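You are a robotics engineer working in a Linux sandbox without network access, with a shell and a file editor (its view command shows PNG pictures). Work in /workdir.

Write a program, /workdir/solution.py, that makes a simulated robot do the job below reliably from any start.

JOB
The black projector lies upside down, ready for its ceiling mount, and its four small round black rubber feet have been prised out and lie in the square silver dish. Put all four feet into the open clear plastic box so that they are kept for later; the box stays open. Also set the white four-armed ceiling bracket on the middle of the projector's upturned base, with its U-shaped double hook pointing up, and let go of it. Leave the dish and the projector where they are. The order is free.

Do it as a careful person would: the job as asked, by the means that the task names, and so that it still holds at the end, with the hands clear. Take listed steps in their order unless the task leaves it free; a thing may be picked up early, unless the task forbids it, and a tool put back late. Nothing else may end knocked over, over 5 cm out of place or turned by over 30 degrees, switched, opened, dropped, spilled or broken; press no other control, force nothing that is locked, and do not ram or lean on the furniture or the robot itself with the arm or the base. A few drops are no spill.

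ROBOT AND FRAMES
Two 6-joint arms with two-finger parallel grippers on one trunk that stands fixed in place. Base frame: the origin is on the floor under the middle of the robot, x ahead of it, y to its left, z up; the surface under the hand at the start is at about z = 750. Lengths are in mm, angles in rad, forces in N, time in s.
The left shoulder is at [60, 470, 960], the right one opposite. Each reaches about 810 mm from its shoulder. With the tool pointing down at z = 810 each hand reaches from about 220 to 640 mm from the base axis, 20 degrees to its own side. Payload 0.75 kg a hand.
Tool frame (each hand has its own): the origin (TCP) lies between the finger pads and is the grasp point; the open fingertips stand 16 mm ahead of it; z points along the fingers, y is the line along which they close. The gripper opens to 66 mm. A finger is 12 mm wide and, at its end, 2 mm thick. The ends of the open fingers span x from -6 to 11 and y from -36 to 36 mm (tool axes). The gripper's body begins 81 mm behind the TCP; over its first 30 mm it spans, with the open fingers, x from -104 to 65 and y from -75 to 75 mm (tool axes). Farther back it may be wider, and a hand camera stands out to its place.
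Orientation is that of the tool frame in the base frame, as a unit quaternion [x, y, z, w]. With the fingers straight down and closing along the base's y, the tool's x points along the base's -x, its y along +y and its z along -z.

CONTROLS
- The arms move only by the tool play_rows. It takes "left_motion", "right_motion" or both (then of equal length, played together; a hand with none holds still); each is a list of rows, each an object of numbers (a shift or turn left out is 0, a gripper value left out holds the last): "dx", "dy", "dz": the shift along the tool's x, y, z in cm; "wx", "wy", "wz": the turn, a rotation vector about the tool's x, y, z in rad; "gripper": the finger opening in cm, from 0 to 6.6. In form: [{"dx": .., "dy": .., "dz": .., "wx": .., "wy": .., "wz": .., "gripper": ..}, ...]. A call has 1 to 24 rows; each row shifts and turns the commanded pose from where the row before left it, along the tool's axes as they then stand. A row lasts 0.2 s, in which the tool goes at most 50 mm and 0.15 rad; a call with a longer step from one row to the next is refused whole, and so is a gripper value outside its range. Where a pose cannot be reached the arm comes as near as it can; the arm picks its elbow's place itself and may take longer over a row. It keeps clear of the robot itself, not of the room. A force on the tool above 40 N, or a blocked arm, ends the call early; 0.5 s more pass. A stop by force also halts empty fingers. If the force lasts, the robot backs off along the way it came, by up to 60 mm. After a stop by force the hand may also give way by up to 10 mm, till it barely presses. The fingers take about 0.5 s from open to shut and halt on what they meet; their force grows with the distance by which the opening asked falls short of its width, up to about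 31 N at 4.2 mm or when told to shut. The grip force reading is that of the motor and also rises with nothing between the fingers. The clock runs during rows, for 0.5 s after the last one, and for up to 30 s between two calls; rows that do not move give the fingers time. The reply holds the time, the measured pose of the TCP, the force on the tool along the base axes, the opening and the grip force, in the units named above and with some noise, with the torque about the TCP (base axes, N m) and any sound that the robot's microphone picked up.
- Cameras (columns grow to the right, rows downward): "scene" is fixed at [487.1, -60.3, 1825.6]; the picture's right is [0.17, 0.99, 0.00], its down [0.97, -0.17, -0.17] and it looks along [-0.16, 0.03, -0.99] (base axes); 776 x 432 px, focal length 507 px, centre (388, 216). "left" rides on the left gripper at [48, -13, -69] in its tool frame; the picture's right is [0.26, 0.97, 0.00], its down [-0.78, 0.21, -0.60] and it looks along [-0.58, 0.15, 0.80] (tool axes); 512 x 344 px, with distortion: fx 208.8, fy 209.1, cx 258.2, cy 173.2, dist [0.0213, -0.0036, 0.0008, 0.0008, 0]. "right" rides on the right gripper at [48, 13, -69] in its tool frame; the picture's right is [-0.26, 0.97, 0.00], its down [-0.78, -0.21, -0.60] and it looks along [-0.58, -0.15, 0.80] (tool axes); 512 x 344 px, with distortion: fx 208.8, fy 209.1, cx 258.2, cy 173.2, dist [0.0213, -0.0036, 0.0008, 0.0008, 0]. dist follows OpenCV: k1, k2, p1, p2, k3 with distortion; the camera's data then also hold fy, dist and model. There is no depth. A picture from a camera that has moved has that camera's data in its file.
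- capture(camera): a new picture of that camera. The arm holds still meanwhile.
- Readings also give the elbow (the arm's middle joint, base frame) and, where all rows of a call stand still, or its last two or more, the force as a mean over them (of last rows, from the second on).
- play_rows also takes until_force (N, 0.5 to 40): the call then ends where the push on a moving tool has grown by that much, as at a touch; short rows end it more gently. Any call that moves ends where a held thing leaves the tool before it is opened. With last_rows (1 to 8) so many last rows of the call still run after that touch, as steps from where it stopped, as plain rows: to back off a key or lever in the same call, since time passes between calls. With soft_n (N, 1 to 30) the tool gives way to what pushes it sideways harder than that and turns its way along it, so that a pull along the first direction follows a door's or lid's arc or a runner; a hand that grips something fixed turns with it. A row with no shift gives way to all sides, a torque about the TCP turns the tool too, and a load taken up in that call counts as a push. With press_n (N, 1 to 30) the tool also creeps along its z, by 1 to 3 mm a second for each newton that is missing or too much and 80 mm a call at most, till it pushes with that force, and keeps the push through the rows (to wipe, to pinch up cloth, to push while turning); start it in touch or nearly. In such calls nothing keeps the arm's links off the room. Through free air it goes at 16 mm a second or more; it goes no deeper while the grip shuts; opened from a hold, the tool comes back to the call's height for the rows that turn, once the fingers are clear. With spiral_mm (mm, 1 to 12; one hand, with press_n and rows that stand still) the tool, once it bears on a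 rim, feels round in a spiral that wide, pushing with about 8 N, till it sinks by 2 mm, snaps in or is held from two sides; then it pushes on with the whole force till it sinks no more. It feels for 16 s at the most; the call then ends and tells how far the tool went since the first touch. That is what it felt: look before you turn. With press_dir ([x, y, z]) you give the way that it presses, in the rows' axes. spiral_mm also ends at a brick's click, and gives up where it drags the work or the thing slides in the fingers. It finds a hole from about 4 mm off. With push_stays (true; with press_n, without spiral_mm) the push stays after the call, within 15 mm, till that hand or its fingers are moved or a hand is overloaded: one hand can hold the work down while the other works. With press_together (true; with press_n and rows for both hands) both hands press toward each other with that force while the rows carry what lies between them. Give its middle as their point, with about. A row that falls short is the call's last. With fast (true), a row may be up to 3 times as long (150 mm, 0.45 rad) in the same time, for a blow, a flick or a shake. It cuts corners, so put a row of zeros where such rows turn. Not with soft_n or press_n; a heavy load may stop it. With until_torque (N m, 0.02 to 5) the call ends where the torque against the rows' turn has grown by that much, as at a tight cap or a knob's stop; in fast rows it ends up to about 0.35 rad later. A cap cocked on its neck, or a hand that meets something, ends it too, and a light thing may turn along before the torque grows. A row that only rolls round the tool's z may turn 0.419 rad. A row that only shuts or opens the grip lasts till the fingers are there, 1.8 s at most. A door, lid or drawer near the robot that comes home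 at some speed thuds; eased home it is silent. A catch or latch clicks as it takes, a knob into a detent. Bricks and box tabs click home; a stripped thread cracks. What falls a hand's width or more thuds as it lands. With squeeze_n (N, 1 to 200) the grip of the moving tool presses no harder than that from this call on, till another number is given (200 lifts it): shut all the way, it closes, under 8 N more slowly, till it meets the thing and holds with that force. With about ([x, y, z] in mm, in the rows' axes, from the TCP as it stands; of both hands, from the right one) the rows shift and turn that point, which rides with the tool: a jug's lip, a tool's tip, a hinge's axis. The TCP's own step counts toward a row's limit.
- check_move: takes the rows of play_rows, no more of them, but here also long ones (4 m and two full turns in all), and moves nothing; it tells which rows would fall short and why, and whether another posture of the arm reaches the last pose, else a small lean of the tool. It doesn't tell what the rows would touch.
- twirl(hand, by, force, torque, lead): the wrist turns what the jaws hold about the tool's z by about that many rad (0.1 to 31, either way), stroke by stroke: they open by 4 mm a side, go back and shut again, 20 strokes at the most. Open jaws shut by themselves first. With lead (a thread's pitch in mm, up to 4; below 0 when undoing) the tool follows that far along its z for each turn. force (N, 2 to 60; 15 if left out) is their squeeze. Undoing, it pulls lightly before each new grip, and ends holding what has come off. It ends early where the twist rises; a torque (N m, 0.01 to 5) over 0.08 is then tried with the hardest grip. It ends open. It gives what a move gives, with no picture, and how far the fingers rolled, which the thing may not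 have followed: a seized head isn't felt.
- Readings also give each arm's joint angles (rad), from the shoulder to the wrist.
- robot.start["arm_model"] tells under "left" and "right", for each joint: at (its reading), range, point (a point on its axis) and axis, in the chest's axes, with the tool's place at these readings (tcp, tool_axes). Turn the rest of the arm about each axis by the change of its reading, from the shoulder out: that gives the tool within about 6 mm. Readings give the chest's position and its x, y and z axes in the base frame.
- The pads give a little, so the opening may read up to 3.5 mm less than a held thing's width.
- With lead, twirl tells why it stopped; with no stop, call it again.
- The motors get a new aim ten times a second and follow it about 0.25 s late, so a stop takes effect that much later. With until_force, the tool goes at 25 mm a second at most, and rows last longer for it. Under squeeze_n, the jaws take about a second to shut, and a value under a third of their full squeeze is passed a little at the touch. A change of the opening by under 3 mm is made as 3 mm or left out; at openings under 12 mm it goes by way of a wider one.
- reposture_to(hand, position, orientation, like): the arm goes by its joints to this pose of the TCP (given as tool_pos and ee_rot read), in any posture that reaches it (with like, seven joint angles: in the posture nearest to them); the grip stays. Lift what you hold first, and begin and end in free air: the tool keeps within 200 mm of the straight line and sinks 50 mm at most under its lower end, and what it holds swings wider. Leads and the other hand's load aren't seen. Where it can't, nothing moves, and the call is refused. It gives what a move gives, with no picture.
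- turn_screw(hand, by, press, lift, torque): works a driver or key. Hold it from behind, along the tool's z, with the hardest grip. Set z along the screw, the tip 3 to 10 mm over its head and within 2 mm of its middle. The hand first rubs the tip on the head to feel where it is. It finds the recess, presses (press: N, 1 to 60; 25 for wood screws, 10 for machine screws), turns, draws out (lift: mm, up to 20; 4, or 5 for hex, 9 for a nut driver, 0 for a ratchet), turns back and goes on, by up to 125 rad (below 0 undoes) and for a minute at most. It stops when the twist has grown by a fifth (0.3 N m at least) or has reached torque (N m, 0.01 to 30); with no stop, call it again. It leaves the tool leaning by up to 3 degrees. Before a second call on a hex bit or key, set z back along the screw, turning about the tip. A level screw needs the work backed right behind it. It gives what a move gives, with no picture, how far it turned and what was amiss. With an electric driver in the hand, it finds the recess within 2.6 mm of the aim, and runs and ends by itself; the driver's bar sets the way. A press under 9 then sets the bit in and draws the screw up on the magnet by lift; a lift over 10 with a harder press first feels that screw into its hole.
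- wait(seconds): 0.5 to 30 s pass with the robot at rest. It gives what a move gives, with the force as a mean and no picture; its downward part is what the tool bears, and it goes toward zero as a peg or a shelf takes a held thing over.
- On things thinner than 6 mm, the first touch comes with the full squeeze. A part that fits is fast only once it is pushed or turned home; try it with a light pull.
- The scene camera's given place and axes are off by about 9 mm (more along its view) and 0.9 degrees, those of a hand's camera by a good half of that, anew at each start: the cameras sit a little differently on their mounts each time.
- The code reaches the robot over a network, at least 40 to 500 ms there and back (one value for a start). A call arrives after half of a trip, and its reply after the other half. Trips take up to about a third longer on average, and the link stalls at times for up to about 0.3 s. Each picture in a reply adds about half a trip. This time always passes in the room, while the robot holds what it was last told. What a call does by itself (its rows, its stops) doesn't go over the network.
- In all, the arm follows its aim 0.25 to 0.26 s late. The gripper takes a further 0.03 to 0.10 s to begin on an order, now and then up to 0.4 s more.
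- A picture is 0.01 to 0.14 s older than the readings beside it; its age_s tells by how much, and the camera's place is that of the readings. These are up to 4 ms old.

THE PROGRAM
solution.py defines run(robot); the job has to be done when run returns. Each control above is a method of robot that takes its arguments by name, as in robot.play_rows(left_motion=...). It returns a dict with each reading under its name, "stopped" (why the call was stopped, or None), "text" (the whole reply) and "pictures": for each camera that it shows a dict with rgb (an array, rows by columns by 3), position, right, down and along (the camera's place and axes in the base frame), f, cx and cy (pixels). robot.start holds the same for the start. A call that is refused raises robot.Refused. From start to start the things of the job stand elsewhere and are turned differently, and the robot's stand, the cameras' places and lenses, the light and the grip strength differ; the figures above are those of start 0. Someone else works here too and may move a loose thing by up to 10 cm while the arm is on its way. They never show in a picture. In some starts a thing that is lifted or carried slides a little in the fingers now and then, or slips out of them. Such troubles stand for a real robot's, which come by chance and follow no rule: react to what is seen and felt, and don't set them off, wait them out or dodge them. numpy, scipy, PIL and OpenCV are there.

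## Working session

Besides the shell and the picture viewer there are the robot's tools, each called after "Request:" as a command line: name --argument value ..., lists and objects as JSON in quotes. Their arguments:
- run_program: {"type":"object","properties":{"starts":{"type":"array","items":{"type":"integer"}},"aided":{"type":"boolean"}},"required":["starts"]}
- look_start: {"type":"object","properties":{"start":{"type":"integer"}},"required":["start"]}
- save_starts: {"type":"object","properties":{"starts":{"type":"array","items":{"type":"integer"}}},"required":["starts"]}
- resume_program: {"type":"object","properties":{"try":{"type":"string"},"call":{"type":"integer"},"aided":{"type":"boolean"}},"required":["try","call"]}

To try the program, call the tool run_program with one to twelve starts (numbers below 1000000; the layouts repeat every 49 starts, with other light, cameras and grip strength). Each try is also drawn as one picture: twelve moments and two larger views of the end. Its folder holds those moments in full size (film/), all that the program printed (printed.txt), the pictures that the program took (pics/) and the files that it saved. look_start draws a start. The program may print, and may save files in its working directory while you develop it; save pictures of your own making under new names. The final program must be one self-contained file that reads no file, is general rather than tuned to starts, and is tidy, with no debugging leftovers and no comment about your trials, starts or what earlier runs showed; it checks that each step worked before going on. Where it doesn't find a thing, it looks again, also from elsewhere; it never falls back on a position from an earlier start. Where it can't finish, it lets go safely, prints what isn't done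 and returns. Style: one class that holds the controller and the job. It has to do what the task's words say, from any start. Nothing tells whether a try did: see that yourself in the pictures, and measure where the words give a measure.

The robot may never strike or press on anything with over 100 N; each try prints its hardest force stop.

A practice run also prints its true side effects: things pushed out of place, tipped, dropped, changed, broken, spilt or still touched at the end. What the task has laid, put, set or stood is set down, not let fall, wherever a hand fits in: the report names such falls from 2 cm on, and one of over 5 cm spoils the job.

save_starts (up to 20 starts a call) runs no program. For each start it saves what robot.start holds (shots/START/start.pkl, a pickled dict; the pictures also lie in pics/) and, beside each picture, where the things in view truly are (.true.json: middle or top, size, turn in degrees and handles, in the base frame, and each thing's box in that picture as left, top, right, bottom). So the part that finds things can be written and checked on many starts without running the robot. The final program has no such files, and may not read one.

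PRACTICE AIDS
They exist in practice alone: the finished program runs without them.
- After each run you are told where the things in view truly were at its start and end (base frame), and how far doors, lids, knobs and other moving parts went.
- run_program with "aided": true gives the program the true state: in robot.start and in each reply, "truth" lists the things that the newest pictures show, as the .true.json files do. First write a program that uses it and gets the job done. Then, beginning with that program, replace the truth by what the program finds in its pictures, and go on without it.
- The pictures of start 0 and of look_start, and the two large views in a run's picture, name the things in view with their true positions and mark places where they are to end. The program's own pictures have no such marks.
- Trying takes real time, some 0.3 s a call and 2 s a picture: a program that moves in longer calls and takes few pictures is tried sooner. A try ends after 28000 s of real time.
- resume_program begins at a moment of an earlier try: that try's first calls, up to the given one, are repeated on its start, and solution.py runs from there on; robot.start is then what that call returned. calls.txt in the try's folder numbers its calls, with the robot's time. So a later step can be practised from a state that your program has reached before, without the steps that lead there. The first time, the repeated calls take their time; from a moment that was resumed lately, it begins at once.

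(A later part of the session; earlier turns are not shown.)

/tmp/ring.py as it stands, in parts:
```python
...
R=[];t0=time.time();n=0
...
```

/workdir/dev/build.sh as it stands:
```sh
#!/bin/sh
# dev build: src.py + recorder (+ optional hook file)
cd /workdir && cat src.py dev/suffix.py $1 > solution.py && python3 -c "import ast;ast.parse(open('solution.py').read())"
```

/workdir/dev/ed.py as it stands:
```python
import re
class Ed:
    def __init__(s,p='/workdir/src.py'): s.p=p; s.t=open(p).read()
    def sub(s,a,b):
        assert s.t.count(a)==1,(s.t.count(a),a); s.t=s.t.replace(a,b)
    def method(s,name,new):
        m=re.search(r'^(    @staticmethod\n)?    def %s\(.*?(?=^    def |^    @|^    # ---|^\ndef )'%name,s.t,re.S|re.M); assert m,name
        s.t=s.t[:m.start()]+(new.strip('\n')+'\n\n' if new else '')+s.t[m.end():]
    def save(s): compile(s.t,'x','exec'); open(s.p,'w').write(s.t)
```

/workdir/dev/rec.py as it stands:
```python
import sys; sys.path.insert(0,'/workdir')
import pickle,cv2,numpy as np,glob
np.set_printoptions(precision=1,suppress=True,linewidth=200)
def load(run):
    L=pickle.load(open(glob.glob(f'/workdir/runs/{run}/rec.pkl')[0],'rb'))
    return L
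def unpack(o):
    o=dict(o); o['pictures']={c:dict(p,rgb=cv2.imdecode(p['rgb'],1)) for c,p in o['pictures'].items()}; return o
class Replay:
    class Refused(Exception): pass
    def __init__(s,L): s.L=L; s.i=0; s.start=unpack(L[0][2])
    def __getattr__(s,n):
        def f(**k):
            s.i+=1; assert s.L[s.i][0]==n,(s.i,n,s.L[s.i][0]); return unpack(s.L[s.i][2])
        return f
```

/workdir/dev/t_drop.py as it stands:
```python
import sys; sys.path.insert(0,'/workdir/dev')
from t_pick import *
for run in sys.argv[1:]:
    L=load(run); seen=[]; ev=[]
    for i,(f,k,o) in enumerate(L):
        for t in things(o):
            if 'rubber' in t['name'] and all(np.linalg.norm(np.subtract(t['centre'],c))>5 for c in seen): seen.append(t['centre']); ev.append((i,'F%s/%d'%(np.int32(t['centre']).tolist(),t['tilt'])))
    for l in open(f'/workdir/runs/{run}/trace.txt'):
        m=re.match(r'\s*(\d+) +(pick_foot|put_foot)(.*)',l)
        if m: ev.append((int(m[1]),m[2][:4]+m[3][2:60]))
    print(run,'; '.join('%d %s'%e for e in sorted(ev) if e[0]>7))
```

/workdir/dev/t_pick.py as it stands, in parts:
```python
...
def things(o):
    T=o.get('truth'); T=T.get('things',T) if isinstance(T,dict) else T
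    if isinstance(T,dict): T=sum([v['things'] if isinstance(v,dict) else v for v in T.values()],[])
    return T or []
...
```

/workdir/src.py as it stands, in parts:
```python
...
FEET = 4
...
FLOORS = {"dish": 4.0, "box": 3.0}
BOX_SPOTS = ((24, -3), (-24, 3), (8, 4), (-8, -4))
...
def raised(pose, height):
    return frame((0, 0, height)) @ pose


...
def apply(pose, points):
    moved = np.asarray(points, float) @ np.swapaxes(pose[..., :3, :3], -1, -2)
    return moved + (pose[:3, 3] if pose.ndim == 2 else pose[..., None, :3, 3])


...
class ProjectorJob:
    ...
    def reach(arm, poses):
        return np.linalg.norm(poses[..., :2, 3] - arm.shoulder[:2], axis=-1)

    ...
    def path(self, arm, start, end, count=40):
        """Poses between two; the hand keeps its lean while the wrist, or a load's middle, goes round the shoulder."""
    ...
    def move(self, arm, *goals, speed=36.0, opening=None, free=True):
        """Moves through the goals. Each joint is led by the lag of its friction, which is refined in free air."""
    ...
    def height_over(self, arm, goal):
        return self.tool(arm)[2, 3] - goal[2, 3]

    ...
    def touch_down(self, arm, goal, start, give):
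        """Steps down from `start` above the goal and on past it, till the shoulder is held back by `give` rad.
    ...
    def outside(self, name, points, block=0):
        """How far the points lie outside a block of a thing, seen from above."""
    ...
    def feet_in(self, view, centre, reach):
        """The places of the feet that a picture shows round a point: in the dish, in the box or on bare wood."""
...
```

```bash
cd /workdir && cat > dev/t_feet.py <<'E'
import sys; sys.path.insert(0,'/workdir/dev')
from t_pick import *
L=load(sys.argv[1]); last=None
for i,(f,k,o) in enumerate(L):
    if int(sys.argv[2])<=i<=int(sys.argv[3]):
        s=' '.join('%s(%d %d %d|%s)'%(t['name'][-3],*t['centre'],t.get('tilt')) for t in things(o) if t['name'] in('food box','rubber foot','screw dish'))
        if s!=last: print(i,f[:4],o.get('right_tool_pos'),o.get('right_grip_width'),s,(o.get('stopped') or '')[:20])
        last=s
E
python dev/t_feet.py 039_start150 76 86; python dev/t_feet.py 039_start168 58 100; grep -n "feet_in(viewR, \[39" runs/039_start168/trace.txt | cut -c1-220 | head -8
```

```text
76 play [305.7, -1.2, 770.8] 21.6 o(307 24 757|0) b(358 -150 780|0) o(309 -12 756|0) o(380 -160 757|0) o(333 -146 757|0) i(326 5 756|0) 
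79 play [305.2, -2.0, 771.5] 8.8 o(307 24 757|0) b(358 -150 780|0) o(308 -12 757|1) o(380 -160 757|0) o(333 -146 757|0) i(326 5 756|0) 
80 play [302.3, 0.1, 774.0] 8.8 o(307 24 756|0) b(358 -150 780|0) o(308 -13 757|10) o(380 -160 757|0) o(333 -146 757|0) i(326 5 756|0) 
81 play [308.4, -2.3, 809.0] 8.8 o(307 24 756|0) b(358 -150 780|0) o(309 -12 794|1) o(380 -160 757|0) o(333 -146 757|0) i(326 5 756|0) 
82 capt None None o(307 24 756|0) b(358 -150 780|0) o(309 -13 793|1) o(380 -160 757|0) o(333 -146 757|0) i(326 5 756|0) 
83 play [345.9, -98.9, 856.9] 0.0  stopped in row 6 (ri
58 play [322.6, -18.8, 769.0] 22.0 o(316 21 756|0) b(398 -246 780|0) o(316 -15 756|0) o(423 -256 757|0) o(375 -246 757|0) i(334 3 756|0) 
59 play [322.8, -18.7, 769.2] 9.0 o(316 21 756|0) b(398 -246 780|0) o(317 -16 757|0) o(423 -256 757|0) o(375 -246 757|0) i(334 3 756|0) 
60 play [324.7, -19.0, 769.1] 9.0 o(316 21 756|0) b(398 -246 780|0) o(318 -15 757|9) o(423 -256 757|0) o(375 -246 757|0) i(334 3 756|0) 
61 play [323.5, -20.4, 803.3] 9.0 o(316 21 756|0) b(398 -246 780|0) o(317 -16 790|1) o(423 -256 757|0) o(375 -246 757|0) i(334 3 756|0) 
63 play [398.7, -259.8, 856.8] 9.0 o(316 21 756|0) b(398 -246 780|0) o(398 -260 843|1) o(423 -256 757|0) o(375 -246 757|0) i(334 3 756|0) 
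65 play [407.2, -247.6, 845.6] 9.0 o(316 21 756|0) b(398 -246 780|0) o(406 -248 831|1) o(423 -256 757|0) o(375 -246 757|0) i(334 3 756|0) 
66 play [408.1, -247.1, 824.4] 9.0 o(316 21 756|0) b(398 -246 780|0) o(407 -248 808|1) o(423 -256 757|0) o(375 -246 757|0) i(334 3 756|0) 
67 play [409.0, -246.4, 802.0] 0.0 o(316 21 756|0) b(398 -246 780|0) o(408 -247 757|0) o(423 -256 757|0) o(375 -246 757|0) i(334 3 756|0) stopped in row 7 (ri
76 play [319.9, 15.8, 768.9] 22.0 o(316 22 756|0) b(398 -246 780|0) o(408 -247 757|0) o(423 -256 757|0) o(375 -246 757|0) i(334 3 756|0) 
77 play [320.8, 17.0, 769.1] 22.0 o(316 22 756|0) b(398 -246 780|0) o(408 -247 757|0) o(423 -256 757|0) o(375 -246 757|0) i(334 4 756|0) 
78 play [319.9, 16.0, 770.2] 22.0 o(316 21 756|0) b(398 -246 780|0) o(408 -247 757|0) o(423 -256 757|0) o(375 -246 757|0) i(334 3 756|0) 
79 play [319.6, 15.8, 770.4] 8.9 o(317 20 757|1) b(398 -246 780|0) o(408 -247 757|0) o(423 -256 757|0) o(375 -246 757|0) i(334 3 756|0) 
80 play [322.5, 15.6, 771.6] 8.9 o(318 21 758|7) b(398 -246 780|0) o(408 -247 757|0) o(423 -256 757|0) o(375 -246 757|0) i(335 3 757|1) 
81 play [321.9, 14.7, 803.8] 8.9 o(318 20 790|4) b(398 -246 780|0) o(408 -247 757|0) o(423 -256 757|0) o(375 -246 757|0) i(335 3 756|0) 
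83 play [400.4, -260.0, 857.2] 8.9 o(400 -261 842|14) b(398 -246 780|0) o(408 -247 757|0) o(423 -256 757|0) o(375 -246 757|0) i(335 3 756|0) 
85 play [406.7, -247.7, 844.7] 8.9 o(406 -249 829|14) b(398 -246 780|0) o(408 -247 757|0) o(423 -256 757|0) o(375 -246 757|0) i(335 3 756|0) 
86 play [406.5, -247.7, 821.3] 8.9 o(406 -249 806|14) b(398 -246 780|0) o(408 -247 757|0) o(423 -256 757|0) o(375 -246 757|0) i(335 3 756|0) 
87 play [408.4, -246.6, 799.1] 8.9 o(408 -248 784|14) b(398 -246 780|0) o(408 -247 757|0) o(423 -256 757|0) o(375 -246 757|0) i(335 3 756|0) 
88 play [408.7, -246.0, 777.4] 8.9 o(408 -247 762|13) b(398 -246 780|0) o(408 -247 756|4) o(423 -256 756|0) o(375 -246 756|0) i(335 3 756|0) 
89 play [408.5, -246.2, 777.5] 17.9 o(408 -249 761|0) b(398 -246 780|0) o(408 -248 756|0) o(423 -256 757|0) o(375 -246 757|0) i(335 3 756|0) 
196: 97   feet_in(viewR, [398.9, -246.8, 750.0], 90) -> ([424.3, -256.4, 753.0], [409.8, -248.4, 753.0], [375.4, -246.9, 753.0])
201: 99   feet_in(viewR, [399.6, -246.0, 750.0], 90) -> ([424.6, -255.1, 753.0], [409.1, -247.6, 753.0], [375.7, -245.6, 753.0])
206:101   feet_in(viewR, [398.6, -246.6, 750.0], 90) -> ([424.0, -256.6, 753.0], [375.1, -247.2, 753.0], [409.5, -249.2, 753.0])
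225:109  feet_in(viewR, [399.4, -247.7, 750.0], 130) -> ([423.6, -257.7, 753.0], [375.3, -248.2, 753.0], [410.2, -250.7, 753.0])
```

```bash
cd /workdir && python dev/t_feet.py 039_start150 84 135 | awk 'NR<4' | cut -c1-200; cat > dev/t_slide.py <<'E'
import sys; sys.path.insert(0,'/workdir/dev')
from t_pick import *
from scipy.spatial.transform import Rotation as R
for run in sys.argv[1:]:
    L=load(run); cur=None; out=[]
    for i,(f,k,o) in enumerate(L):
        if f!='play_rows': continue
        side='left' if 'left_motion' in k else 'right'
        w=o[side+'_grip_width']; pos=np.array(o[side+'_tool_pos']); rot=R.from_quat(o[side+'_ee_rot'])
        F=[t for t in things(o) if 'rubber' in t['name']]
        if 3<w<11.5 and F:
            loc=[rot.inv().apply(np.array(t['centre'])-pos) for t in F]; j=np.argmin([np.linalg.norm(l-[4,0,15]) for l in loc])
            if cur is None: cur=[i,w,[]]
            cur[2].append((loc[j][2],F[j].get('tilt',0)))
        elif cur and not 3<w<11.5:
            z=np.array(cur[2]); 
            out.append('%d w%.1f z%.1f dz%+.1f t%d>%d%s'%(cur[0],cur[1],z[0,0],z[-1,0]-z[0,0],z[min(2,len(z)-1),1],z[-1,1],' DROP' if w<2 else '')); cur=None
    print(run[:3],run[9:],' | '.join(out))
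E
python dev/t_slide.py $(ls runs | grep -E '^03[4569]') 038_start53
```

```text
84 play [345.7, -98.7, 857.0] 18.1  
129 play [311.4, -42.7, 765.7] 8.8 o(366 -150 757|0) b(358 -150 780|0) o(313 -53 754|178) o(380 -160 757|0) o(333 -146 757|0) i(326 7 756|0) 
130 play [309.3, -37.8, 768.0] 8.8 o(366 -150 757|0) b(358 -150 780|0) o(314 -51 754|173) o(380 -160 757|0) o(333 -146 757|0) i(326 7 756|0) 
034 129 16 w8.8 z14.6 dz+2.8 t0>1 | 38 w8.8 z14.6 dz-0.8 t0>1 | 59 w8.8 z14.6 dz-0.1 t1>1 | 80 w8.8 z15.7 dz+0.8 t0>1
034 34 16 w9.0 z16.2 dz-1.2 t1>1 | 38 w8.8 z16.4 dz-1.9 t1>1 | 60 w9.0 z15.9 dz-1.4 t1>1 | 84 w9.0 z16.3 dz-1.4 t2>2
034 63 16 w9.0 z11.7 dz+3.1 t1>1 | 59 w9.0 z11.6 dz+2.4 t2>2 | 81 w8.7 z11.5 dz+3.1 t0>0 | 102 w9.0 z12.3 dz+2.9 t0>1
034 64 20 w8.9 z13.0 dz+0.6 t1>0 | 45 w8.9 z13.8 dz+0.8 t0>0 | 67 w8.9 z13.1 dz+0.9 t1>1 | 88 w8.9 z13.6 dz+0.6 t2>2
034 72 16 w9.1 z13.8 dz-0.4 t1>0 | 39 w9.1 z15.1 dz-0.7 t0>1 | 62 w9.1 z13.5 dz-0.8 t1>1 | 85 w9.1 z13.6 dz+0.3 t1>1
034 83 17 w8.9 z16.3 dz-1.7 t0>1 | 41 w8.9 z15.9 dz-1.0 t1>1 | 62 w8.9 z16.5 dz-0.6 t0>1 | 84 w8.9 z16.1 dz-0.7 t1>1
035 102 14 w8.8 z15.1 dz+0.6 t7>22 | 33 w8.8 z15.4 dz+1.2 t1>1 | 55 w8.8 z14.4 dz+0.7 t7>20 | 76 w9.0 z12.3 dz+1.1 t0>0
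035 105 16 w9.0 z12.6 dz+1.5 t0>1 | 40 w9.0 z13.0 dz+0.7 t0>1 | 64 w9.0 z12.7 dz+1.1 t0>1 | 89 w9.0 z13.2 dz+0.7 t1>1
035 109 18 w8.9 z13.5 dz-0.8 t3>3 | 40 w8.9 z13.9 dz+0.4 t0>1 | 62 w8.7 z14.4 dz+0.4 t0>1 | 84 w8.9 z13.8 dz-0.6 t1>2
035 110 15 w8.8 z12.3 dz+0.7 t1>3 | 39 w8.8 z12.5 dz+0.7 t0>0 | 61 w8.8 z12.8 dz+1.1 t0>0 | 83 w8.8 z12.0 dz+0.8 t1>1
035 111 15 w8.7 z10.4 dz+4.0 t1>1 | 37 w9.0 z9.6 dz+3.3 t3>4 | 59 w9.0 z9.3 dz+4.4 t1>1 | 81 w8.7 z10.2 dz+3.9 t0>1
035 115 16 w9.0 z17.9 dz-2.1 t1>2 | 37 w9.0 z18.5 dz-2.5 t1>1 | 60 w9.0 z18.5 dz-2.2 t0>0 | 82 w8.8 z18.1 dz-2.3 t0>1
035 117 16 w8.8 z12.5 dz+0.3 t2>2 | 38 w8.8 z13.1 dz+0.3 t1>0 | 60 w8.8 z12.7 dz-0.2 t2>2 | 86 w8.8 z12.9 dz-0.1 t1>1
035 122 28 w9.0 z15.4 dz-1.7 t0>0 | 51 w9.0 z15.7 dz-1.2 t0>1 | 72 w9.0 z15.8 dz-0.8 t1>0 | 94 w9.0 z15.3 dz-0.7 t0>0
036 111 16 w8.7 z10.5 dz+3.6 t1>1 | 37 w9.0 z10.2 dz+3.5 t0>1 | 61 w8.7 z10.7 dz+2.3 t0>1 | 84 w9.0 z10.1 dz+3.4 t1>1
036 154 15 w8.7 z13.1 dz+0.8 t0>1 | 37 w8.7 z12.6 dz+0.5 t1>0 | 60 w8.7 z12.4 dz+1.4 t1>1 | 82 w8.7 z13.1 dz+0.8 t1>1
036 156 17 w9.0 z12.9 dz+1.6 t3>4 | 39 w9.0 z12.7 dz+2.3 t0>0 | 62 w9.0 z13.9 dz+1.7 t0>0 | 84 w9.0 z13.1 dz+1.4 t0>0
036 158 15 w8.8 z14.4 dz+0.8 t1>1 | 37 w8.8 z13.9 dz-0.2 t0>0 | 59 w8.8 z13.7 dz-0.1 t0>0 | 80 w8.8 z14.0 dz-0.7 t1>1
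036 161 15 w9.0 z11.0 dz+2.9 t0>0 | 36 w9.0 z11.2 dz+2.2 t0>0 | 58 w9.0 z11.5 dz+3.1 t1>1 | 80 w9.0 z10.9 dz+2.7 t0>1
036 164 16 w8.8 z18.3 dz-3.1 t0>1 | 40 w8.8 z17.9 dz-2.6 t4>4 | 62 w8.8 z17.7 dz-1.2 t1>1 | 84 w8.8 z18.2 dz-2.5 t1>0
036 171 16 w8.8 z15.3 dz-2.1 t1>1 | 38 w8.8 z15.6 dz-1.4 t0>0 | 59 w8.8 z16.8 dz-1.3 t0>1 | 81 w8.8 z15.3 dz+0.5 t0>1
036 178 17 w9.0 z15.3 dz-0.6 t0>2 | 38 w9.0 z15.0 dz-0.1 t0>1 | 59 w8.6 z14.9 dz-0.9 t0>1 | 80 w9.0 z15.2 dz-0.6 t1>1
039 102 16 w8.8 z14.5 dz+1.1 t8>22 | 37 w9.0 z11.8 dz+1.7 t1>0 | 60 w8.8 z15.1 dz+1.0 t8>22 | 84 w9.0 z12.7 dz+0.9 t3>10
039 150 15 w8.8 z12.1 dz+0.7 t3>2 | 37 w8.8 z12.8 dz+0.2 t0>1 | 59 w8.8 z12.5 dz+0.5 t1>0 | 79 w8.8 z14.6 dz+0.4 t1>1 DROP | 129 w8.8 z11.8 dz+0.6 t178>178
039 157 16 w9.0 z13.2 dz+1.4 t1>1 | 37 w9.0 z12.0 dz+1.6 t1>1 | 61 w9.0 z12.3 dz+1.6 t2>2 | 83 w9.0 z12.2 dz+1.7 t0>0
039 162 17 w8.8 z13.2 dz+0.5 t0>1 | 39 w8.8 z13.7 dz+0.9 t0>0 | 61 w8.8 z13.8 dz+0.4 t0>0 | 83 w8.8 z14.4 dz+0.2 t0>1
039 165 16 w9.0 z14.3 dz+0.5 t4>12 | 39 w8.7 z13.1 dz+0.6 t0>1 | 60 w8.7 z14.2 dz+2.0 t1>1 | 82 w9.0 z12.9 dz+0.1 t0>1
039 168 14 w8.9 z13.5 dz+2.8 t5>15 | 38 w9.1 z13.5 dz+0.7 t4>13 | 59 w9.0 z12.1 dz+4.3 t1>1 DROP | 79 w8.9 z13.6 dz+1.8 t4>13
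039 173 14 w8.8 z17.8 dz-0.6 t0>1 | 37 w8.8 z15.1 dz-0.7 t1>1 | 59 w9.0 z14.7 dz-0.0 t1>0 | 80 w9.0 z15.5 dz-0.7 t0>0
039 177 17 w9.0 z15.9 dz-2.0 t0>1 | 38 w9.0 z15.9 dz-1.3 t1>0 | 63 w9.0 z17.3 dz-1.4 t1>1 | 84 w9.0 z15.9 dz-1.5 t0>1
038 53 23 w8.7 z14.9 dz+1.0 t8>0 | 41 w9.0 z15.4 dz-0.0 t23>22 | 72 w9.0 z13.5 dz+0.8 t2>13 | 107 w8.7 z12.9 dz+0.5 t13>13 DROP | 124 w9.0 z14.8 dz+1.1 t17>17 DROP | 155 w9.0 z15.7 dz+0.8 t25>25
```

```bash
cd /workdir && cat dev/td.sh; for r in 039_start150 039_start168 039_start102 039_start173; do echo $r; awk '/pinch\(/{p=1; printf "\n%s %s %s %s %s %s:",$1,$3,$4,$5,$6,$7} /peel\(/{p=0} p&&/move\(/{printf " %.1f>%.1f",$5,$5+$13}' runs/$r/trace.txt; echo; done
```

```text
python3 /workdir/dev/t_drop.py $@ | sed 's/[0-9]* F\[[^]]*, \(7[6-9][0-9]\|8[0-9][0-9]\)\]\/[0-9]*; //g; s/, 75[0-9]\(.0\)\?//g; s/) -> / /g'
039_start150

10 <341.1 25.9 770.5 y60.3 t2.5>): 780.5>778.2 771.0>771.7 769.4>771.7 767.8>770.9 772.0>771.2
31 <335.7 -6.5 770.3 y69.1 t0.0>): 780.3>780.6 770.8>771.5 769.3>770.3 767.8>770.9 766.4>770.4 771.4>771.5
53 <300.4 29.2 770.3 y54.3 t0.0>): 780.3>779.6 770.8>771.0 769.3>770.2 767.8>770.2 766.2>770.6 771.1>770.7
74 <300.8 -6.0 770.3 y82.4 t0.0>): 780.3>780.5 770.8>772.7 769.4>772.5 773.4>774.0 772.6>772.9
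91 <301.1 29.1 770.3 y24.4 t0.0>): 780.3>782.2 770.8>771.9 769.3>772.7 767.8>771.4 772.4>771.1
124 <308.6 -45.5 766.3 y69.5 t0.0>): 776.3>776.4 766.8>767.1 765.4>767.5 764.1>767.6 768.1>768.1
039_start168

10 <346.6 18.6 770.9 y59.7 t15.0>): 780.9>780.6 771.4>773.4 769.8>773.1 774.2>773.4
32 <342.9 10.3 770.9 y59.6 t12.5>): 780.9>782.6 771.4>772.8 769.8>772.7 768.3>773.3 773.7>774.6 772.9>773.0
54 <319.7 -15.4 770.3 y40.4 t0.0>): 780.3>781.0 770.8>771.6 769.4>771.7 767.9>772.1 772.6>772.1
75 <317.5 18.8 770.9 y62.3 t12.5>): 780.9>780.5 771.4>773.5 769.9>773.3 774.3>773.9
039_start102

10 <350.4 13.9 770.8 y59.1 t22.5>): 780.8>782.5 780.8>781.5 780.8>781.5 771.3>773.8 769.7>774.0 774.7>773.3
32 <356.2 -19.9 770.3 y-3.0 t0.0>): 780.3>780.6 770.8>771.2 769.3>771.4 767.8>773.3 772.2>771.2
53 <315.6 17.8 770.8 y62.3 t22.5>): 780.8>781.0 771.3>772.6 769.7>772.7 768.2>772.7 773.5>776.8 772.7>774.0 772.0>772.1
76 <318.0 -12.9 770.8 y60.6 t10.0>): 780.8>780.3 771.3>773.3 769.9>772.6 768.4>772.8 773.6>775.7 772.8>777.0 772.1>774.3 771.4>772.5
039_start173

10 <348.5 20.4 770.3 y59.5 t0.0>): 780.3>781.1 770.8>773.7 769.2>773.1 774.1>773.7
30 <314.0 19.3 770.3 y52.7 t0.0>): 780.3>783.3 780.3>782.7 780.3>779.7 770.8>771.7 769.3>771.7 767.8>770.9 771.9>771.7
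53 <349.1 -17.1 770.3 y57.5 t0.0>): 780.3>781.4 770.8>771.2 769.3>770.6 767.8>771.1 766.4>772.6 771.7>771.8
75 <313.3 -17.1 770.3 y60.8 t0.0>): 780.3>780.5 770.8>771.4 769.4>771.4 767.9>771.4 772.4>771.7
```

```bash
cd /workdir && cat > /tmp/e.py <<'E'
import sys; sys.path.insert(0,'/workdir/dev')
from ed import Ed
e=Ed()
e.method('touch_down','''    def touch_down(self, arm, goal, start, give, steps=2):
        """Takes at least `steps` steps down from `start` above the goal, till the shoulder is held back by `give` rad.

        Gives the goal at the least height that the hand reached.
        """
        give *= self.reach(arm, goal)
        lowest = self.height_over(arm, goal)
        for step, above in enumerate(np.arange(start, -8 - give, -0.5 * give), 1):
            if lowest > above:
                self.move(arm, raised(goal, above), speed=10.0, free=False)
                lowest = min(lowest, self.height_over(arm, goal))
            if step >= steps and above < lowest - give:
                break
        return raised(goal, lowest)
''')
e.sub('''        floor = self.touch_down(arm, grasp, 0.5, 0.0055)
        for above in (1.0, 0.2, -0.5, -1.2):
            self.move(arm, raised(floor, above), speed=10.0, free=False)
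            if self.height_over(arm, floor) < 1.5:''','''        floor = self.touch_down(arm, grasp, 0.5, 0.0055, steps=4)
        for above in (0.8, 0.1, -0.6, -1.3, -2.0):
            self.move(arm, raised(floor, above), speed=10.0, free=False)
            if self.height_over(arm, floor) < 1.2:''')
e.sub('self.touch_down(arm, inside, 0.5, 0.006)','self.touch_down(arm, inside, 0.5, 0.0055, steps=3)')
e.sub('''        room = (self.outside("dish", tips) + 4)''','''        poses[:, 2, 3] += foot[2] - tips[..., 2].min(1)
        room = (self.outside("dish", tips) + 4)''')
e.sub('''    def put_foot(self, arm):''','''    def free_spot(self, view):
        """A place on the floor of the box where no foot lies yet."""
        box = self.things["box"]
        spots = [apply(box, (x, y, FLOORS["box"])) for x, y in np.roll(BOX_SPOTS, -self.feet_in_box, 0)]
        lying = self.feet_in(view, box[:3, 3], 60)
        return max(spots, key=lambda spot: min([12] + [np.linalg.norm(spot - foot) for foot in lying]))

    def put_foot(self, arm):''')
e.sub('''apply(self.things["box"], (*BOX_SPOTS[self.feet_in_box % FEET], FLOORS["box"] + 59))''','self.free_spot(view) + [0, 0, 59]')
e.save()
E
python /tmp/e.py && sh dev/build.sh && awk 'length>120' src.py; cat > dev/pin.sh <<'E'
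for r in $@; do echo -n $r; awk '/pinch\(/{p=1; g=$5; printf "\n%s %s:",$1,$7} /peel\(|stow_foot/{p=0} p&&/move\(/{printf " %.1f>%.1f",$5-g,$5+$13-g}' runs/$r/trace.txt; echo; done
E
```

```text
(no output)
```

Request:
run_program --starts '[150,168,173,102,200,224]' --aided true

```text
start 150: the program ran to its end; ended at 317 s after 156 calls; force stops 0; side effects: none; picture: runs/040_start150/film.png
truly, at the start (base frame, mm): rubber foot middle [312.0, 18.0, 756.0], turned -90.0 degrees; food box middle [358.0, -150.0, 780.0], turned 170.0 degrees; rubber foot middle [312.0, -18.0, 756.0], turned -90.0 degrees; rubber foot middle [348.0, 18.0, 756.0], turned -90.0 degrees; rubber foot middle [348.0, -18.0, 756.0], turned -90.0 degrees; ceiling bracket middle [560.0, -100.0, 775.0], turned -90.0 degrees; projector middle [400.0, 356.0, 810.0], turned -56.0 degrees; screw dish middle [330.0, 0.0, 756.0], turned -90.0 degrees; lens cap middle [316.0, 202.0, 822.0], turned -56.0 degrees; focus ring middle [324.0, 207.0, 822.0], turned to 20.0 degrees (shut 0.0, open 120.0); tilt foot middle [329.0, 290.0, 857.0], turned -56.0 degrees; first bracket arm middle [481.0, -85.0, 767.0], slid to 0.0 (shut -46.0, open 24.0); first arm pivot middle [502.0, -97.0, 774.0], turned to 0.0 degrees (shut -60.0, open 40.0); bracket yoke middle [560.0, -100.0, 792.0], turned to 0.0 degrees (shut 0.0, open 360.0); fourth arm pivot middle [563.0, -161.0, 774.0], turned to -0.0 degrees (shut -60.0, open 40.0); second arm pivot middle [557.0, -40.0, 774.0], turned to 0.0 degrees (shut -60.0, open 40.0)
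truly, at the end (base frame, mm): rubber foot middle [347.0, -161.0, 757.0], turned -72.0 degrees; food box middle [358.0, -150.0, 780.0], turned 170.0 degrees; ceiling bracket middle [404.0, 365.0, 889.0], turned -100.0 degrees; projector middle [400.0, 356.0, 810.0], turned -56.0 degrees; screw dish middle [318.0, 5.0, 756.0], turned -86.0 degrees; dust filter middle [345.0, 491.0, 817.0], turned -56.0 degrees; second bracket arm middle [403.0, 449.0, 878.0], slid to 0.0 (shut -48.0, open 22.0); first bracket arm middle [329.0, 394.0, 884.0], slid to 0.1 (shut -46.0, open 24.0); second arm pivot middle [412.0, 425.0, 885.0], turned to 0.4 degrees (shut -60.0, open 40.0); first arm pivot middle [348.0, 378.0, 891.0], turned to -2.2 degrees (shut -60.0, open 40.0); lid middle [380.0, -550.0, 763.0], turned -90.0 degrees; bracket yoke middle [406.0, 366.0, 906.0], turned to 0.2 degrees (shut 0.0, open 360.0); third arm pivot middle [461.0, 352.0, 885.0], turned to -0.0 degrees (shut -60.0, open 40.0); fourth arm pivot middle [397.0, 305.0, 891.0], turned to -0.1 degrees (shut -60.0, open 40.0); third bracket arm middle [470.0, 344.0, 878.0], slid to -0.0 (shut -34.0, open 36.0); tilt foot middle [329.0, 290.0, 857.0], turned -56.0 degrees
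truly, parts that move: focus ring turns from 0 (shut) to 120 (open) degrees: 20 at the start, 20 to 20 on the way, 20 at the end; first bracket arm slides from -46 (shut) to 24 (open) mm: 0 at the start, 0 to 0.1 on the way, 0.1 at the end; first arm pivot turns from -60 (shut) to 40 (open) degrees: 0 at the start, -2.2 to 0.9 on the way, -2.2 at the end; bracket yoke turns from 0 (shut) to 360 (open) degrees: 0 at the start, -1.2 to 0.3 on the way, 0.2 at the end; fourth arm pivot turns from -60 (shut) to 40 (open) degrees: -0 at the start, -0.2 to 0.1 on the way, -0.1 at the end; second arm pivot turns from -60 (shut) to 40 (open) degrees: 0 at the start, 0 to 0.4 on the way, 0.4 at the end; second bracket arm slides from -48 (shut) to 22 (open) mm: -0 at the start, -0 to -0 on the way, 0 at the end; fourth bracket arm slides from -48 (shut) to 22 (open) mm: 0 at the start, 0 to 0 on the way, -0 at the end
calls 157 seated True cpu 18 feet 4

start 168: the program ran to its end; ended at 294 s after 146 calls; force stops 0; side effects: none; picture: runs/040_start168/film.png
truly, at the start (base frame, mm): rubber foot middle [312.0, 18.0, 756.0], turned -90.0 degrees; food box middle [398.0, -246.0, 780.0], turned -4.0 degrees; rubber foot middle [312.0, -18.0, 756.0], turned -90.0 degrees; rubber foot middle [348.0, 18.0, 756.0], turned -90.0 degrees; rubber foot middle [348.0, -18.0, 756.0], turned -90.0 degrees; ceiling bracket middle [560.0, -100.0, 775.0], turned -90.0 degrees; projector middle [377.0, 256.0, 810.0], turned -101.0 degrees; screw dish middle [330.0, 0.0, 756.0], turned -90.0 degrees; tilt foot middle [279.0, 259.0, 857.0], turned -101.0 degrees; focus ring middle [218.0, 204.0, 822.0], turned to 20.0 degrees (shut 0.0, open 120.0); lens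 cap middle [208.0, 206.0, 822.0], turned -101.0 degrees; dust filter middle [433.0, 390.0, 817.0], turned -101.0 degrees; first bracket arm middle [481.0, -85.0, 767.0], slid to 0.0 (shut -46.0, open 24.0); first arm pivot middle [502.0, -97.0, 774.0], turned to 0.0 degrees (shut -60.0, open 40.0); bracket yoke middle [560.0, -100.0, 792.0], turned to 0.0 degrees (shut 0.0, open 360.0); fourth arm pivot middle [563.0, -161.0, 774.0], turned to -0.0 degrees (shut -60.0, open 40.0)
truly, at the end (base frame, mm): rubber foot middle [409.0, -249.0, 757.0], turned -67.0 degrees; food box middle [398.0, -246.0, 780.0], turned -4.0 degrees; rubber foot middle [374.0, -246.0, 757.0], turned -3.0 degrees; ceiling bracket middle [392.0, 254.0, 893.0], turned 35.0 degrees; projector middle [377.0, 256.0, 810.0], turned -101.0 degrees; screw dish middle [330.0, 0.0, 756.0], turned -90.0 degrees; lid middle [380.0, -550.0, 763.0], turned -90.0 degrees; third bracket arm middle [360.0, 315.0, 886.0], slid to -0.0 (shut -34.0, open 36.0); third arm pivot middle [361.0, 303.0, 892.0], turned to 0.5 degrees (shut -60.0, open 40.0); dust filter middle [433.0, 390.0, 817.0], turned -101.0 degrees; fourth bracket arm middle [451.0, 314.0, 886.0], slid to -0.0 (shut -48.0, open 22.0); fourth arm pivot middle [440.0, 291.0, 892.0], turned to -0.3 degrees (shut -60.0, open 40.0); tilt foot middle [279.0, 259.0, 857.0], turned -101.0 degrees; bracket yoke middle [391.0, 253.0, 910.0], turned to -0.6 degrees (shut 0.0, open 360.0); second arm pivot middle [344.0, 216.0, 892.0], turned to 0.7 degrees (shut -60.0, open 40.0)
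truly, parts that move: focus ring turns from 0 (shut) to 120 (open) degrees: 20 at the start, 20 to 20 on the way, 20 at the end; first bracket arm slides from -46 (shut) to 24 (open) mm: 0 at the start, 0 to 0 on the way, -0 at the end; first arm pivot turns from -60 (shut) to 40 (open) degrees: 0 at the start, -0.6 to 0.6 on the way, 0.2 at the end; bracket yoke turns from 0 (shut) to 360 (open) degrees: 0 at the start, -0.7 to 0.1 on the way, -0.6 at the end; fourth arm pivot turns from -60 (shut) to 40 (open) degrees: -0 at the start, -0.3 to 0.2 on the way, -0.3 at the end; second bracket arm slides from -48 (shut) to 22 (open) mm: -0 at the start, -0 to -0 on the way, 0 at the end; second arm pivot turns from -60 (shut) to 40 (open) degrees: 0 at the start, -0.1 to 0.7 on the way, 0.7 at the end; fourth bracket arm slides from -48 (shut) to 22 (open) mm: 0 at the start, 0 to 0 on the way, -0 at the end
calls 147 seated True cpu 19 feet 4

start 173: the program ran to its end; ended at 330 s after 153 calls; force stops 0; side effects: none; picture: runs/040_start173/film.png
truly, at the start (base frame, mm): rubber foot middle [312.0, 18.0, 756.0], turned -90.0 degrees; food box middle [388.0, -229.0, 780.0], turned 118.0 degrees; rubber foot middle [312.0, -18.0, 756.0], turned -90.0 degrees; rubber foot middle [348.0, 18.0, 756.0], turned -90.0 degrees; rubber foot middle [348.0, -18.0, 756.0], turned -90.0 degrees; ceiling bracket middle [560.0, -100.0, 775.0], turned -90.0 degrees; projector middle [362.0, 425.0, 810.0], turned 2.0 degrees; screw dish middle [330.0, 0.0, 756.0], turned -90.0 degrees; lens cap middle [450.0, 273.0, 822.0], turned 2.0 degrees; tilt foot middle [382.0, 330.0, 857.0], turned 3.0 degrees; focus ring middle [450.0, 283.0, 822.0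], turned to 20.0 degrees (shut 0.0, open 120.0); first bracket arm middle [481.0, -85.0, 767.0], slid to 0.0 (shut -46.0, open 24.0); second bracket arm middle [544.0, -17.0, 767.0], slid to -0.0 (shut -48.0, open 22.0); first arm pivot middle [502.0, -97.0, 774.0], turned to 0.0 degrees (shut -60.0, open 40.0); second arm pivot middle [557.0, -39.0, 774.0], turned to 0.0 degrees (shut -60.0, open 40.0); bracket yoke middle [560.0, -99.0, 792.0], turned to 0.0 degrees (shut 0.0, open 360.0)
truly, at the end (base frame, mm): rubber foot middle [378.0, -207.0, 757.0], turned -114.0 degrees; food box middle [388.0, -229.0, 780.0], turned 118.0 degrees; rubber foot middle [378.0, -226.0, 757.0], turned -112.0 degrees; ceiling bracket middle [368.0, 431.0, 889.0], turned 139.0 degrees; projector middle [362.0, 425.0, 810.0], turned 3.0 degrees; screw dish middle [332.0, 4.0, 756.0], turned -90.0 degrees; fourth bracket arm middle [296.0, 474.0, 878.0], slid to 0.0 (shut -48.0, open 22.0); fourth arm pivot middle [321.0, 469.0, 885.0], turned to 0.1 degrees (shut -60.0, open 40.0); bracket yoke middle [369.0, 432.0, 906.0], turned to 2.9 degrees (shut 0.0, open 360.0); first arm pivot middle [409.0, 472.0, 885.0], turned to -1.9 degrees (shut -60.0, open 40.0); first bracket arm middle [432.0, 479.0, 878.0], slid to -0.0 (shut -46.0, open 24.0); third arm pivot middle [328.0, 390.0, 891.0], turned to -2.4 degrees (shut -60.0, open 40.0); third bracket arm middle [316.0, 386.0, 884.0], slid to 0.1 (shut -34.0, open 36.0); dust filter middle [219.0, 448.0, 817.0], turned 3.0 degrees; second arm pivot middle [416.0, 393.0, 891.0], turned to 0.2 degrees (shut -60.0, open 40.0); lid middle [380.0, -550.0, 763.0], turned -90.0 degrees
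truly, parts that move: focus ring turns from 0 (shut) to 120 (open) degrees: 20 at the start, 20 to 20 on the way, 20 at the end; first bracket arm slides from -46 (shut) to 24 (open) mm: 0 at the start, 0 to 0 on the way, -0 at the end; second bracket arm slides from -48 (shut) to 22 (open) mm: -0 at the start, -0 to -0 on the way, -0 at the end; first arm pivot turns from -60 (shut) to 40 (open) degrees: 0 at the start, -2.4 to 0 on the way, -1.9 at the end; second arm pivot turns from -60 (shut) to 40 (open) degrees: 0 at the start, -0.1 to 0.2 on the way, 0.2 at the end; bracket yoke turns from 0 (shut) to 360 (open) degrees: 0 at the start, 0 to 2.9 on the way, 2.9 at the end; fourth arm pivot turns from -60 (shut) to 40 (open) degrees: -0 at the start, -0 to 0.2 on the way, 0.1 at the end; fourth bracket arm slides from -48 (shut) to 22 (open) mm: 0 at the start, 0 to 0 on the way, 0 at the end
calls 154 seated True cpu 32 feet 4

start 102: the program ran to its end; ended at 287 s after 145 calls; force stops 0; side effects: none; picture: runs/040_start102/film.png
truly, at the start (base frame, mm): rubber foot middle [312.0, 18.0, 756.0], turned -90.0 degrees; food box middle [307.0, -223.0, 780.0], turned 163.0 degrees; rubber foot middle [312.0, -18.0, 756.0], turned -90.0 degrees; rubber foot middle [348.0, 18.0, 756.0], turned -90.0 degrees; rubber foot middle [348.0, -18.0, 756.0], turned -90.0 degrees; ceiling bracket middle [560.0, -100.0, 775.0], turned -90.0 degrees; projector middle [340.0, 236.0, 810.0], turned -90.0 degrees; screw dish middle [330.0, 0.0, 756.0], turned -90.0 degrees; tilt foot middle [244.0, 220.0, 857.0], turned -90.0 degrees; focus ring middle [195.0, 154.0, 822.0], turned to 20.0 degrees (shut 0.0, open 120.0); lens cap middle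 [185.0, 154.0, 822.0], turned -90.0 degrees; lid middle [380.0, -550.0, 763.0], turned -90.0 degrees; dust filter middle [369.0, 379.0, 817.0], turned -90.0 degrees; first bracket arm middle [481.0, -85.0, 767.0], slid to 0.0 (shut -46.0, open 24.0); second bracket arm middle [544.0, -17.0, 767.0], slid to -0.0 (shut -48.0, open 22.0); video lead plug middle [620.0, -520.0, 755.0], turned 0.0 degrees
truly, at the end (base frame, mm): food box middle [307.0, -223.0, 780.0], turned 163.0 degrees; ceiling bracket middle [355.0, 235.0, 889.0], turned 46.0 degrees; projector middle [340.0, 236.0, 810.0], turned -90.0 degrees; screw dish middle [330.0, 3.0, 756.0], turned -89.0 degrees; lid middle [380.0, -550.0, 763.0], turned -90.0 degrees; dust filter middle [369.0, 379.0, 817.0], turned -90.0 degrees; third bracket arm middle [311.0, 289.0, 884.0], slid to -0.0 (shut -34.0, open 36.0); third arm pivot middle [316.0, 277.0, 890.0], turned to 0.8 degrees (shut -60.0, open 40.0); fourth bracket arm middle [401.0, 305.0, 878.0], slid to -0.0 (shut -48.0, open 22.0); fourth arm pivot middle [395.0, 280.0, 885.0], turned to 0.3 degrees (shut -60.0, open 40.0); bracket yoke middle [356.0, 234.0, 906.0], turned to -0.2 degrees (shut 0.0, open 360.0); tilt foot middle [244.0, 220.0, 857.0], turned -90.0 degrees
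truly, parts that move: focus ring turns from 0 (shut) to 120 (open) degrees: 20 at the start, 20 to 20 on the way, 20 at the end; first bracket arm slides from -46 (shut) to 24 (open) mm: 0 at the start, 0 to 0 on the way, 0 at the end; second bracket arm slides from -48 (shut) to 22 (open) mm: -0 at the start, -0 to -0 on the way, 0 at the end; bracket yoke turns from 0 (shut) to 360 (open) degrees: 0 at the start, -0.9 to 0.1 on the way, -0.2 at the end; fourth arm pivot turns from -60 (shut) to 40 (open) degrees: -0 at the start, -0 to 0.6 on the way, 0.3 at the end; third arm pivot turns from -60 (shut) to 40 (open) degrees: -0 at the start, -0.4 to 0.8 on the way, 0.8 at the end; first arm pivot turns from -60 (shut) to 40 (open) degrees: 0 at the start, -1.1 to 0.3 on the way, -0.9 at the end; fourth bracket arm slides from -48 (shut) to 22 (open) mm: 0 at the start, 0 to 0 on the way, -0 at the end
calls 146 seated True cpu 20 feet 4

start 200: the program ran to its end; ended at 286 s after 150 calls; force stops 0; side effects: none; picture: runs/040_start200/film.png
truly, at the start (base frame, mm): rubber foot middle [312.0, 18.0, 756.0], turned -90.0 degrees; food box middle [307.0, -223.0, 780.0], turned 163.0 degrees; rubber foot middle [312.0, -18.0, 756.0], turned -90.0 degrees; rubber foot middle [348.0, 18.0, 756.0], turned -90.0 degrees; rubber foot middle [348.0, -18.0, 756.0], turned -90.0 degrees; ceiling bracket middle [560.0, -100.0, 775.0], turned -90.0 degrees; projector middle [340.0, 236.0, 810.0], turned -90.0 degrees; screw dish middle [330.0, 0.0, 756.0], turned -90.0 degrees; tilt foot middle [244.0, 220.0, 857.0], turned -90.0 degrees; focus ring middle [195.0, 154.0, 822.0], turned to 20.0 degrees (shut 0.0, open 120.0); lens cap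 middle [185.0, 154.0, 822.0], turned -90.0 degrees; lid middle [380.0, -550.0, 763.0], turned -90.0 degrees; first bracket arm middle [481.0, -85.0, 767.0], slid to 0.0 (shut -46.0, open 24.0); second bracket arm middle [544.0, -17.0, 767.0], slid to -0.0 (shut -48.0, open 22.0); dust filter middle [369.0, 379.0, 817.0], turned -90.0 degrees; first arm pivot middle [502.0, -97.0, 774.0], turned to 0.0 degrees (shut -60.0, open 40.0)
truly, at the end (base frame, mm): food box middle [307.0, -223.0, 780.0], turned 163.0 degrees; ceiling bracket middle [349.0, 234.0, 889.0], turned 47.0 degrees; projector middle [340.0, 236.0, 810.0], turned -90.0 degrees; screw dish middle [330.0, 0.0, 756.0], turned -90.0 degrees; lid middle [380.0, -550.0, 763.0], turned -90.0 degrees; dust filter middle [369.0, 379.0, 817.0], turned -90.0 degrees; third bracket arm middle [304.0, 288.0, 884.0], slid to -0.0 (shut -34.0, open 36.0); third arm pivot middle [309.0, 277.0, 891.0], turned to 0.3 degrees (shut -60.0, open 40.0); fourth bracket arm middle [393.0, 305.0, 878.0], slid to -0.0 (shut -48.0, open 22.0); fourth arm pivot middle [388.0, 281.0, 885.0], turned to 0.1 degrees (shut -60.0, open 40.0); bracket yoke middle [349.0, 234.0, 906.0], turned to -0.5 degrees (shut 0.0, open 360.0); tilt foot middle [244.0, 220.0, 857.0], turned -90.0 degrees
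truly, parts that move: focus ring turns from 0 (shut) to 120 (open) degrees: 20 at the start, 20 to 20 on the way, 20 at the end; first bracket arm slides from -46 (shut) to 24 (open) mm: 0 at the start, 0 to 0 on the way, -0 at the end; second bracket arm slides from -48 (shut) to 22 (open) mm: -0 at the start, -0 to -0 on the way, 0 at the end; first arm pivot turns from -60 (shut) to 40 (open) degrees: 0 at the start, -1.8 to 0 on the way, -1.8 at the end; second arm pivot turns from -60 (shut) to 40 (open) degrees: 0 at the start, -0.1 to 1 on the way, 1 at the end; bracket yoke turns from 0 (shut) to 360 (open) degrees: 0 at the start, -0.6 to 0.3 on the way, -0.5 at the end; fourth arm pivot turns from -60 (shut) to 40 (open) degrees: -0 at the start, -0 to 0.4 on the way, 0.1 at the end; fourth bracket arm slides from -48 (shut) to 22 (open) mm: 0 at the start, 0 to 0 on the way, -0 at the end
stow_foot was cut short: stopped in row 5 (right hand): the held thing left the tool; the commanded pose is now the measured one
calls 151 seated True cpu 17 feet 4

start 224: the program ran to its end; ended at 284 s after 147 calls; force stops 0; side effects: none; picture: runs/040_start224/film.png
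truly, at the start (base frame, mm): rubber foot middle [312.0, 18.0, 756.0], turned -90.0 degrees; food box middle [312.0, -230.0, 780.0], turned 168.0 degrees; rubber foot middle [312.0, -18.0, 756.0], turned -90.0 degrees; rubber foot middle [348.0, 18.0, 756.0], turned -90.0 degrees; rubber foot middle [348.0, -18.0, 756.0], turned -90.0 degrees; ceiling bracket middle [560.0, -100.0, 775.0], turned -90.0 degrees; projector middle [507.0, 298.0, 810.0], turned -110.0 degrees; screw dish middle [330.0, 0.0, 756.0], turned -90.0 degrees; focus ring middle [342.0, 270.0, 822.0], turned to 20.0 degrees (shut 0.0, open 120.0); lens cap middle [333.0, 274.0, 822.0], turned -110.0 degrees; tilt foot middle [411.0, 316.0, 857.0], turned -110.0 degrees; first bracket arm middle [481.0, -85.0, 767.0], slid to 0.0 (shut -46.0, open 24.0); first arm pivot middle [502.0, -97.0, 774.0], turned to 0.0 degrees (shut -60.0, open 40.0); bracket yoke middle [560.0, -99.0, 792.0], turned to 0.0 degrees (shut 0.0, open 360.0); second bracket arm middle [544.0, -17.0, 767.0], slid to -0.0 (shut -48.0, open 22.0); second arm pivot middle [557.0, -39.0, 774.0], turned to 0.0 degrees (shut -60.0, open 40.0)
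truly, at the end (base frame, mm): rubber foot middle [321.0, -230.0, 757.0], turned -108.0 degrees; food box middle [312.0, -230.0, 780.0], turned 168.0 degrees; rubber foot middle [301.0, -236.0, 757.0], turned -60.0 degrees; rubber foot middle [334.0, -241.0, 757.0], turned -37.0 degrees; rubber foot middle [287.0, -227.0, 757.0], turned -68.0 degrees; ceiling bracket middle [519.0, 294.0, 889.0], turned -153.0 degrees; projector middle [507.0, 298.0, 810.0], turned -110.0 degrees; screw dish middle [339.0, 0.0, 756.0], turned -89.0 degrees; lid middle [380.0, -550.0, 763.0], turned -90.0 degrees; first bracket arm middle [498.0, 371.0, 884.0], slid to -0.1 (shut -46.0, open 24.0); tilt foot middle [411.0, 316.0, 857.0], turned -110.0 degrees; first arm pivot middle [496.0, 347.0, 890.0], turned to -2.4 degrees (shut -60.0, open 40.0); lens cap middle [333.0, 274.0, 822.0], turned -110.0 degrees; focus ring middle [342.0, 270.0, 822.0], turned to 20.0 degrees (shut 0.0, open 120.0); fourth arm pivot middle [466.0, 264.0, 889.0], turned to 1.0 degrees (shut -60.0, open 40.0); bracket yoke middle [520.0, 294.0, 906.0], turned to -0.2 degrees (shut 0.0, open 360.0)
truly, parts that move: focus ring turns from 0 (shut) to 120 (open) degrees: 20 at the start, 20 to 20 on the way, 20 at the end; first bracket arm slides from -46 (shut) to 24 (open) mm: 0 at the start, -0.1 to 0 on the way, -0.1 at the end; first arm pivot turns from -60 (shut) to 40 (open) degrees: 0 at the start, -2.6 to 0 on the way, -2.4 at the end; bracket yoke turns from 0 (shut) to 360 (open) degrees: 0 at the start, -0.2 to 1.2 on the way, -0.2 at the end; second bracket arm slides from -48 (shut) to 22 (open) mm: -0 at the start, -0.1 to -0 on the way, -0 at the end; second arm pivot turns from -60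 (shut) to 40 (open) degrees: 0 at the start, -0.2 to 0 on the way, -0.2 at the end; fourth arm pivot turns from -60 (shut) to 40 (open) degrees: -0 at the start, -0 to 1 on the way, 1 at the end; fourth bracket arm slides from -48 (shut) to 22 (open) mm: 0 at the start, 0 to 0 on the way, 0 at the end
calls 148 seated True cpu 21 feet 4
```

```bash
cd /workdir && python dev/t_slide.py $(ls runs | grep -E '^040'); sh dev/pin.sh 040_start200 040_start168 040_start150; grep -n "CUT" runs/040_start200/trace.txt | cut -c1-150 | tail -1
```

```text
040 102 16 w8.8 z14.1 dz+0.4 t7>20 | 38 w8.8 z14.7 dz+1.1 t8>20 | 62 w9.0 z12.8 dz+0.5 t0>0 | 84 w9.0 z11.7 dz+1.7 t0>0
040 150 16 w8.8 z12.1 dz+1.3 t0>1 | 41 w8.8 z12.7 dz+0.8 t1>2 | 66 w8.8 z12.1 dz+0.7 t1>0 | 91 w8.8 z13.6 dz+0.2 t1>2
040 168 16 w9.0 z13.0 dz+2.4 t7>15 | 38 w9.1 z12.9 dz+0.5 t0>1 | 61 w9.1 z12.5 dz+2.0 t5>13 | 84 w9.0 z13.0 dz+1.4 t0>1
040 173 18 w9.0 z16.3 dz-1.8 t4>3 | 41 w8.8 z15.3 dz-0.7 t0>0 | 63 w9.0 z14.9 dz+0.1 t1>1 | 86 w9.0 z15.0 dz-0.6 t1>1
040 200 17 w8.9 z13.8 dz+1.2 t7>21 DROP | 37 w9.0 z12.1 dz+2.4 t1>0 | 60 w9.0 z13.4 dz+0.8 t7>20 | 83 w9.0 z11.9 dz+1.4 t1>1
040 224 16 w9.2 z17.0 dz-0.9 t0>2 | 38 w9.2 z16.6 dz-1.6 t0>1 | 60 w9.2 z16.9 dz-1.9 t1>1 | 82 w9.2 z17.1 dz-2.4 t1>0
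040_start200
10 t20.0>): 10.0>10.5 0.5>0.3 -1.0>0.2 -2.6>0.3 -4.1>0.6 1.0>2.0 0.3>1.1
31 t0.0>): 10.0>10.9 0.5>-0.1 -1.0>-0.1 -2.5>-0.1 -3.9>-0.1 0.7>0.4
53 t20.0>): 10.0>11.0 0.5>0.6 -1.0>0.6 -2.5>0.7 -4.0>0.1 0.9>2.9 0.2>0.5
76 t0.0>): 10.0>13.1 10.0>8.4 0.5>1.6 -0.9>0.6 -2.4>0.0 -3.8>0.9 0.9>0.1
040_start168
10 t15.0>): 10.0>10.1 0.5>1.0 -1.1>1.0 -2.6>1.5 -4.2>0.5 1.3>0.9
32 t0.0>): 10.0>12.7 0.5>1.9 -1.0>2.4 -2.5>1.8 -3.9>1.9 2.7>1.6
54 t12.5>): 10.0>10.2 10.0>10.2 0.5>1.4 -1.1>1.2 -2.6>1.4 -4.1>0.9 1.8>1.5
77 t0.0>): 10.0>8.3 0.5>2.0 -0.9>2.3 -2.4>2.2 -3.8>1.7 2.5>3.2 1.8>2.7
040_start150
10 t0.0>): 10.0>10.4 0.5>0.7 -1.1>0.1 -2.6>-0.1 -4.2>2.7 0.7>-0.1
34 t0.0>): 10.0>7.4 10.0>8.1 0.5>1.6 -0.9>0.6 -2.4>0.5 -3.8>0.5 1.4>0.6
58 t0.0>): 10.0>11.9 10.0>10.2 0.5>1.3 -1.0>-0.1 -2.6>0.4 -4.1>0.7 0.7>1.3 0.0>1.0
82 t0.0>): 10.0>8.0 0.5>2.2 -1.0>2.8 -2.5>1.4 -4.0>0.9 1.7>2.5 1.0>3.4 0.3>2.3 -0.4>1.1
50: 23    move(R, <327.3 -229.9 848.3 y73.4 t0.0>) CUT stopped in row 5 (right hand): the held thing left the tool;
```

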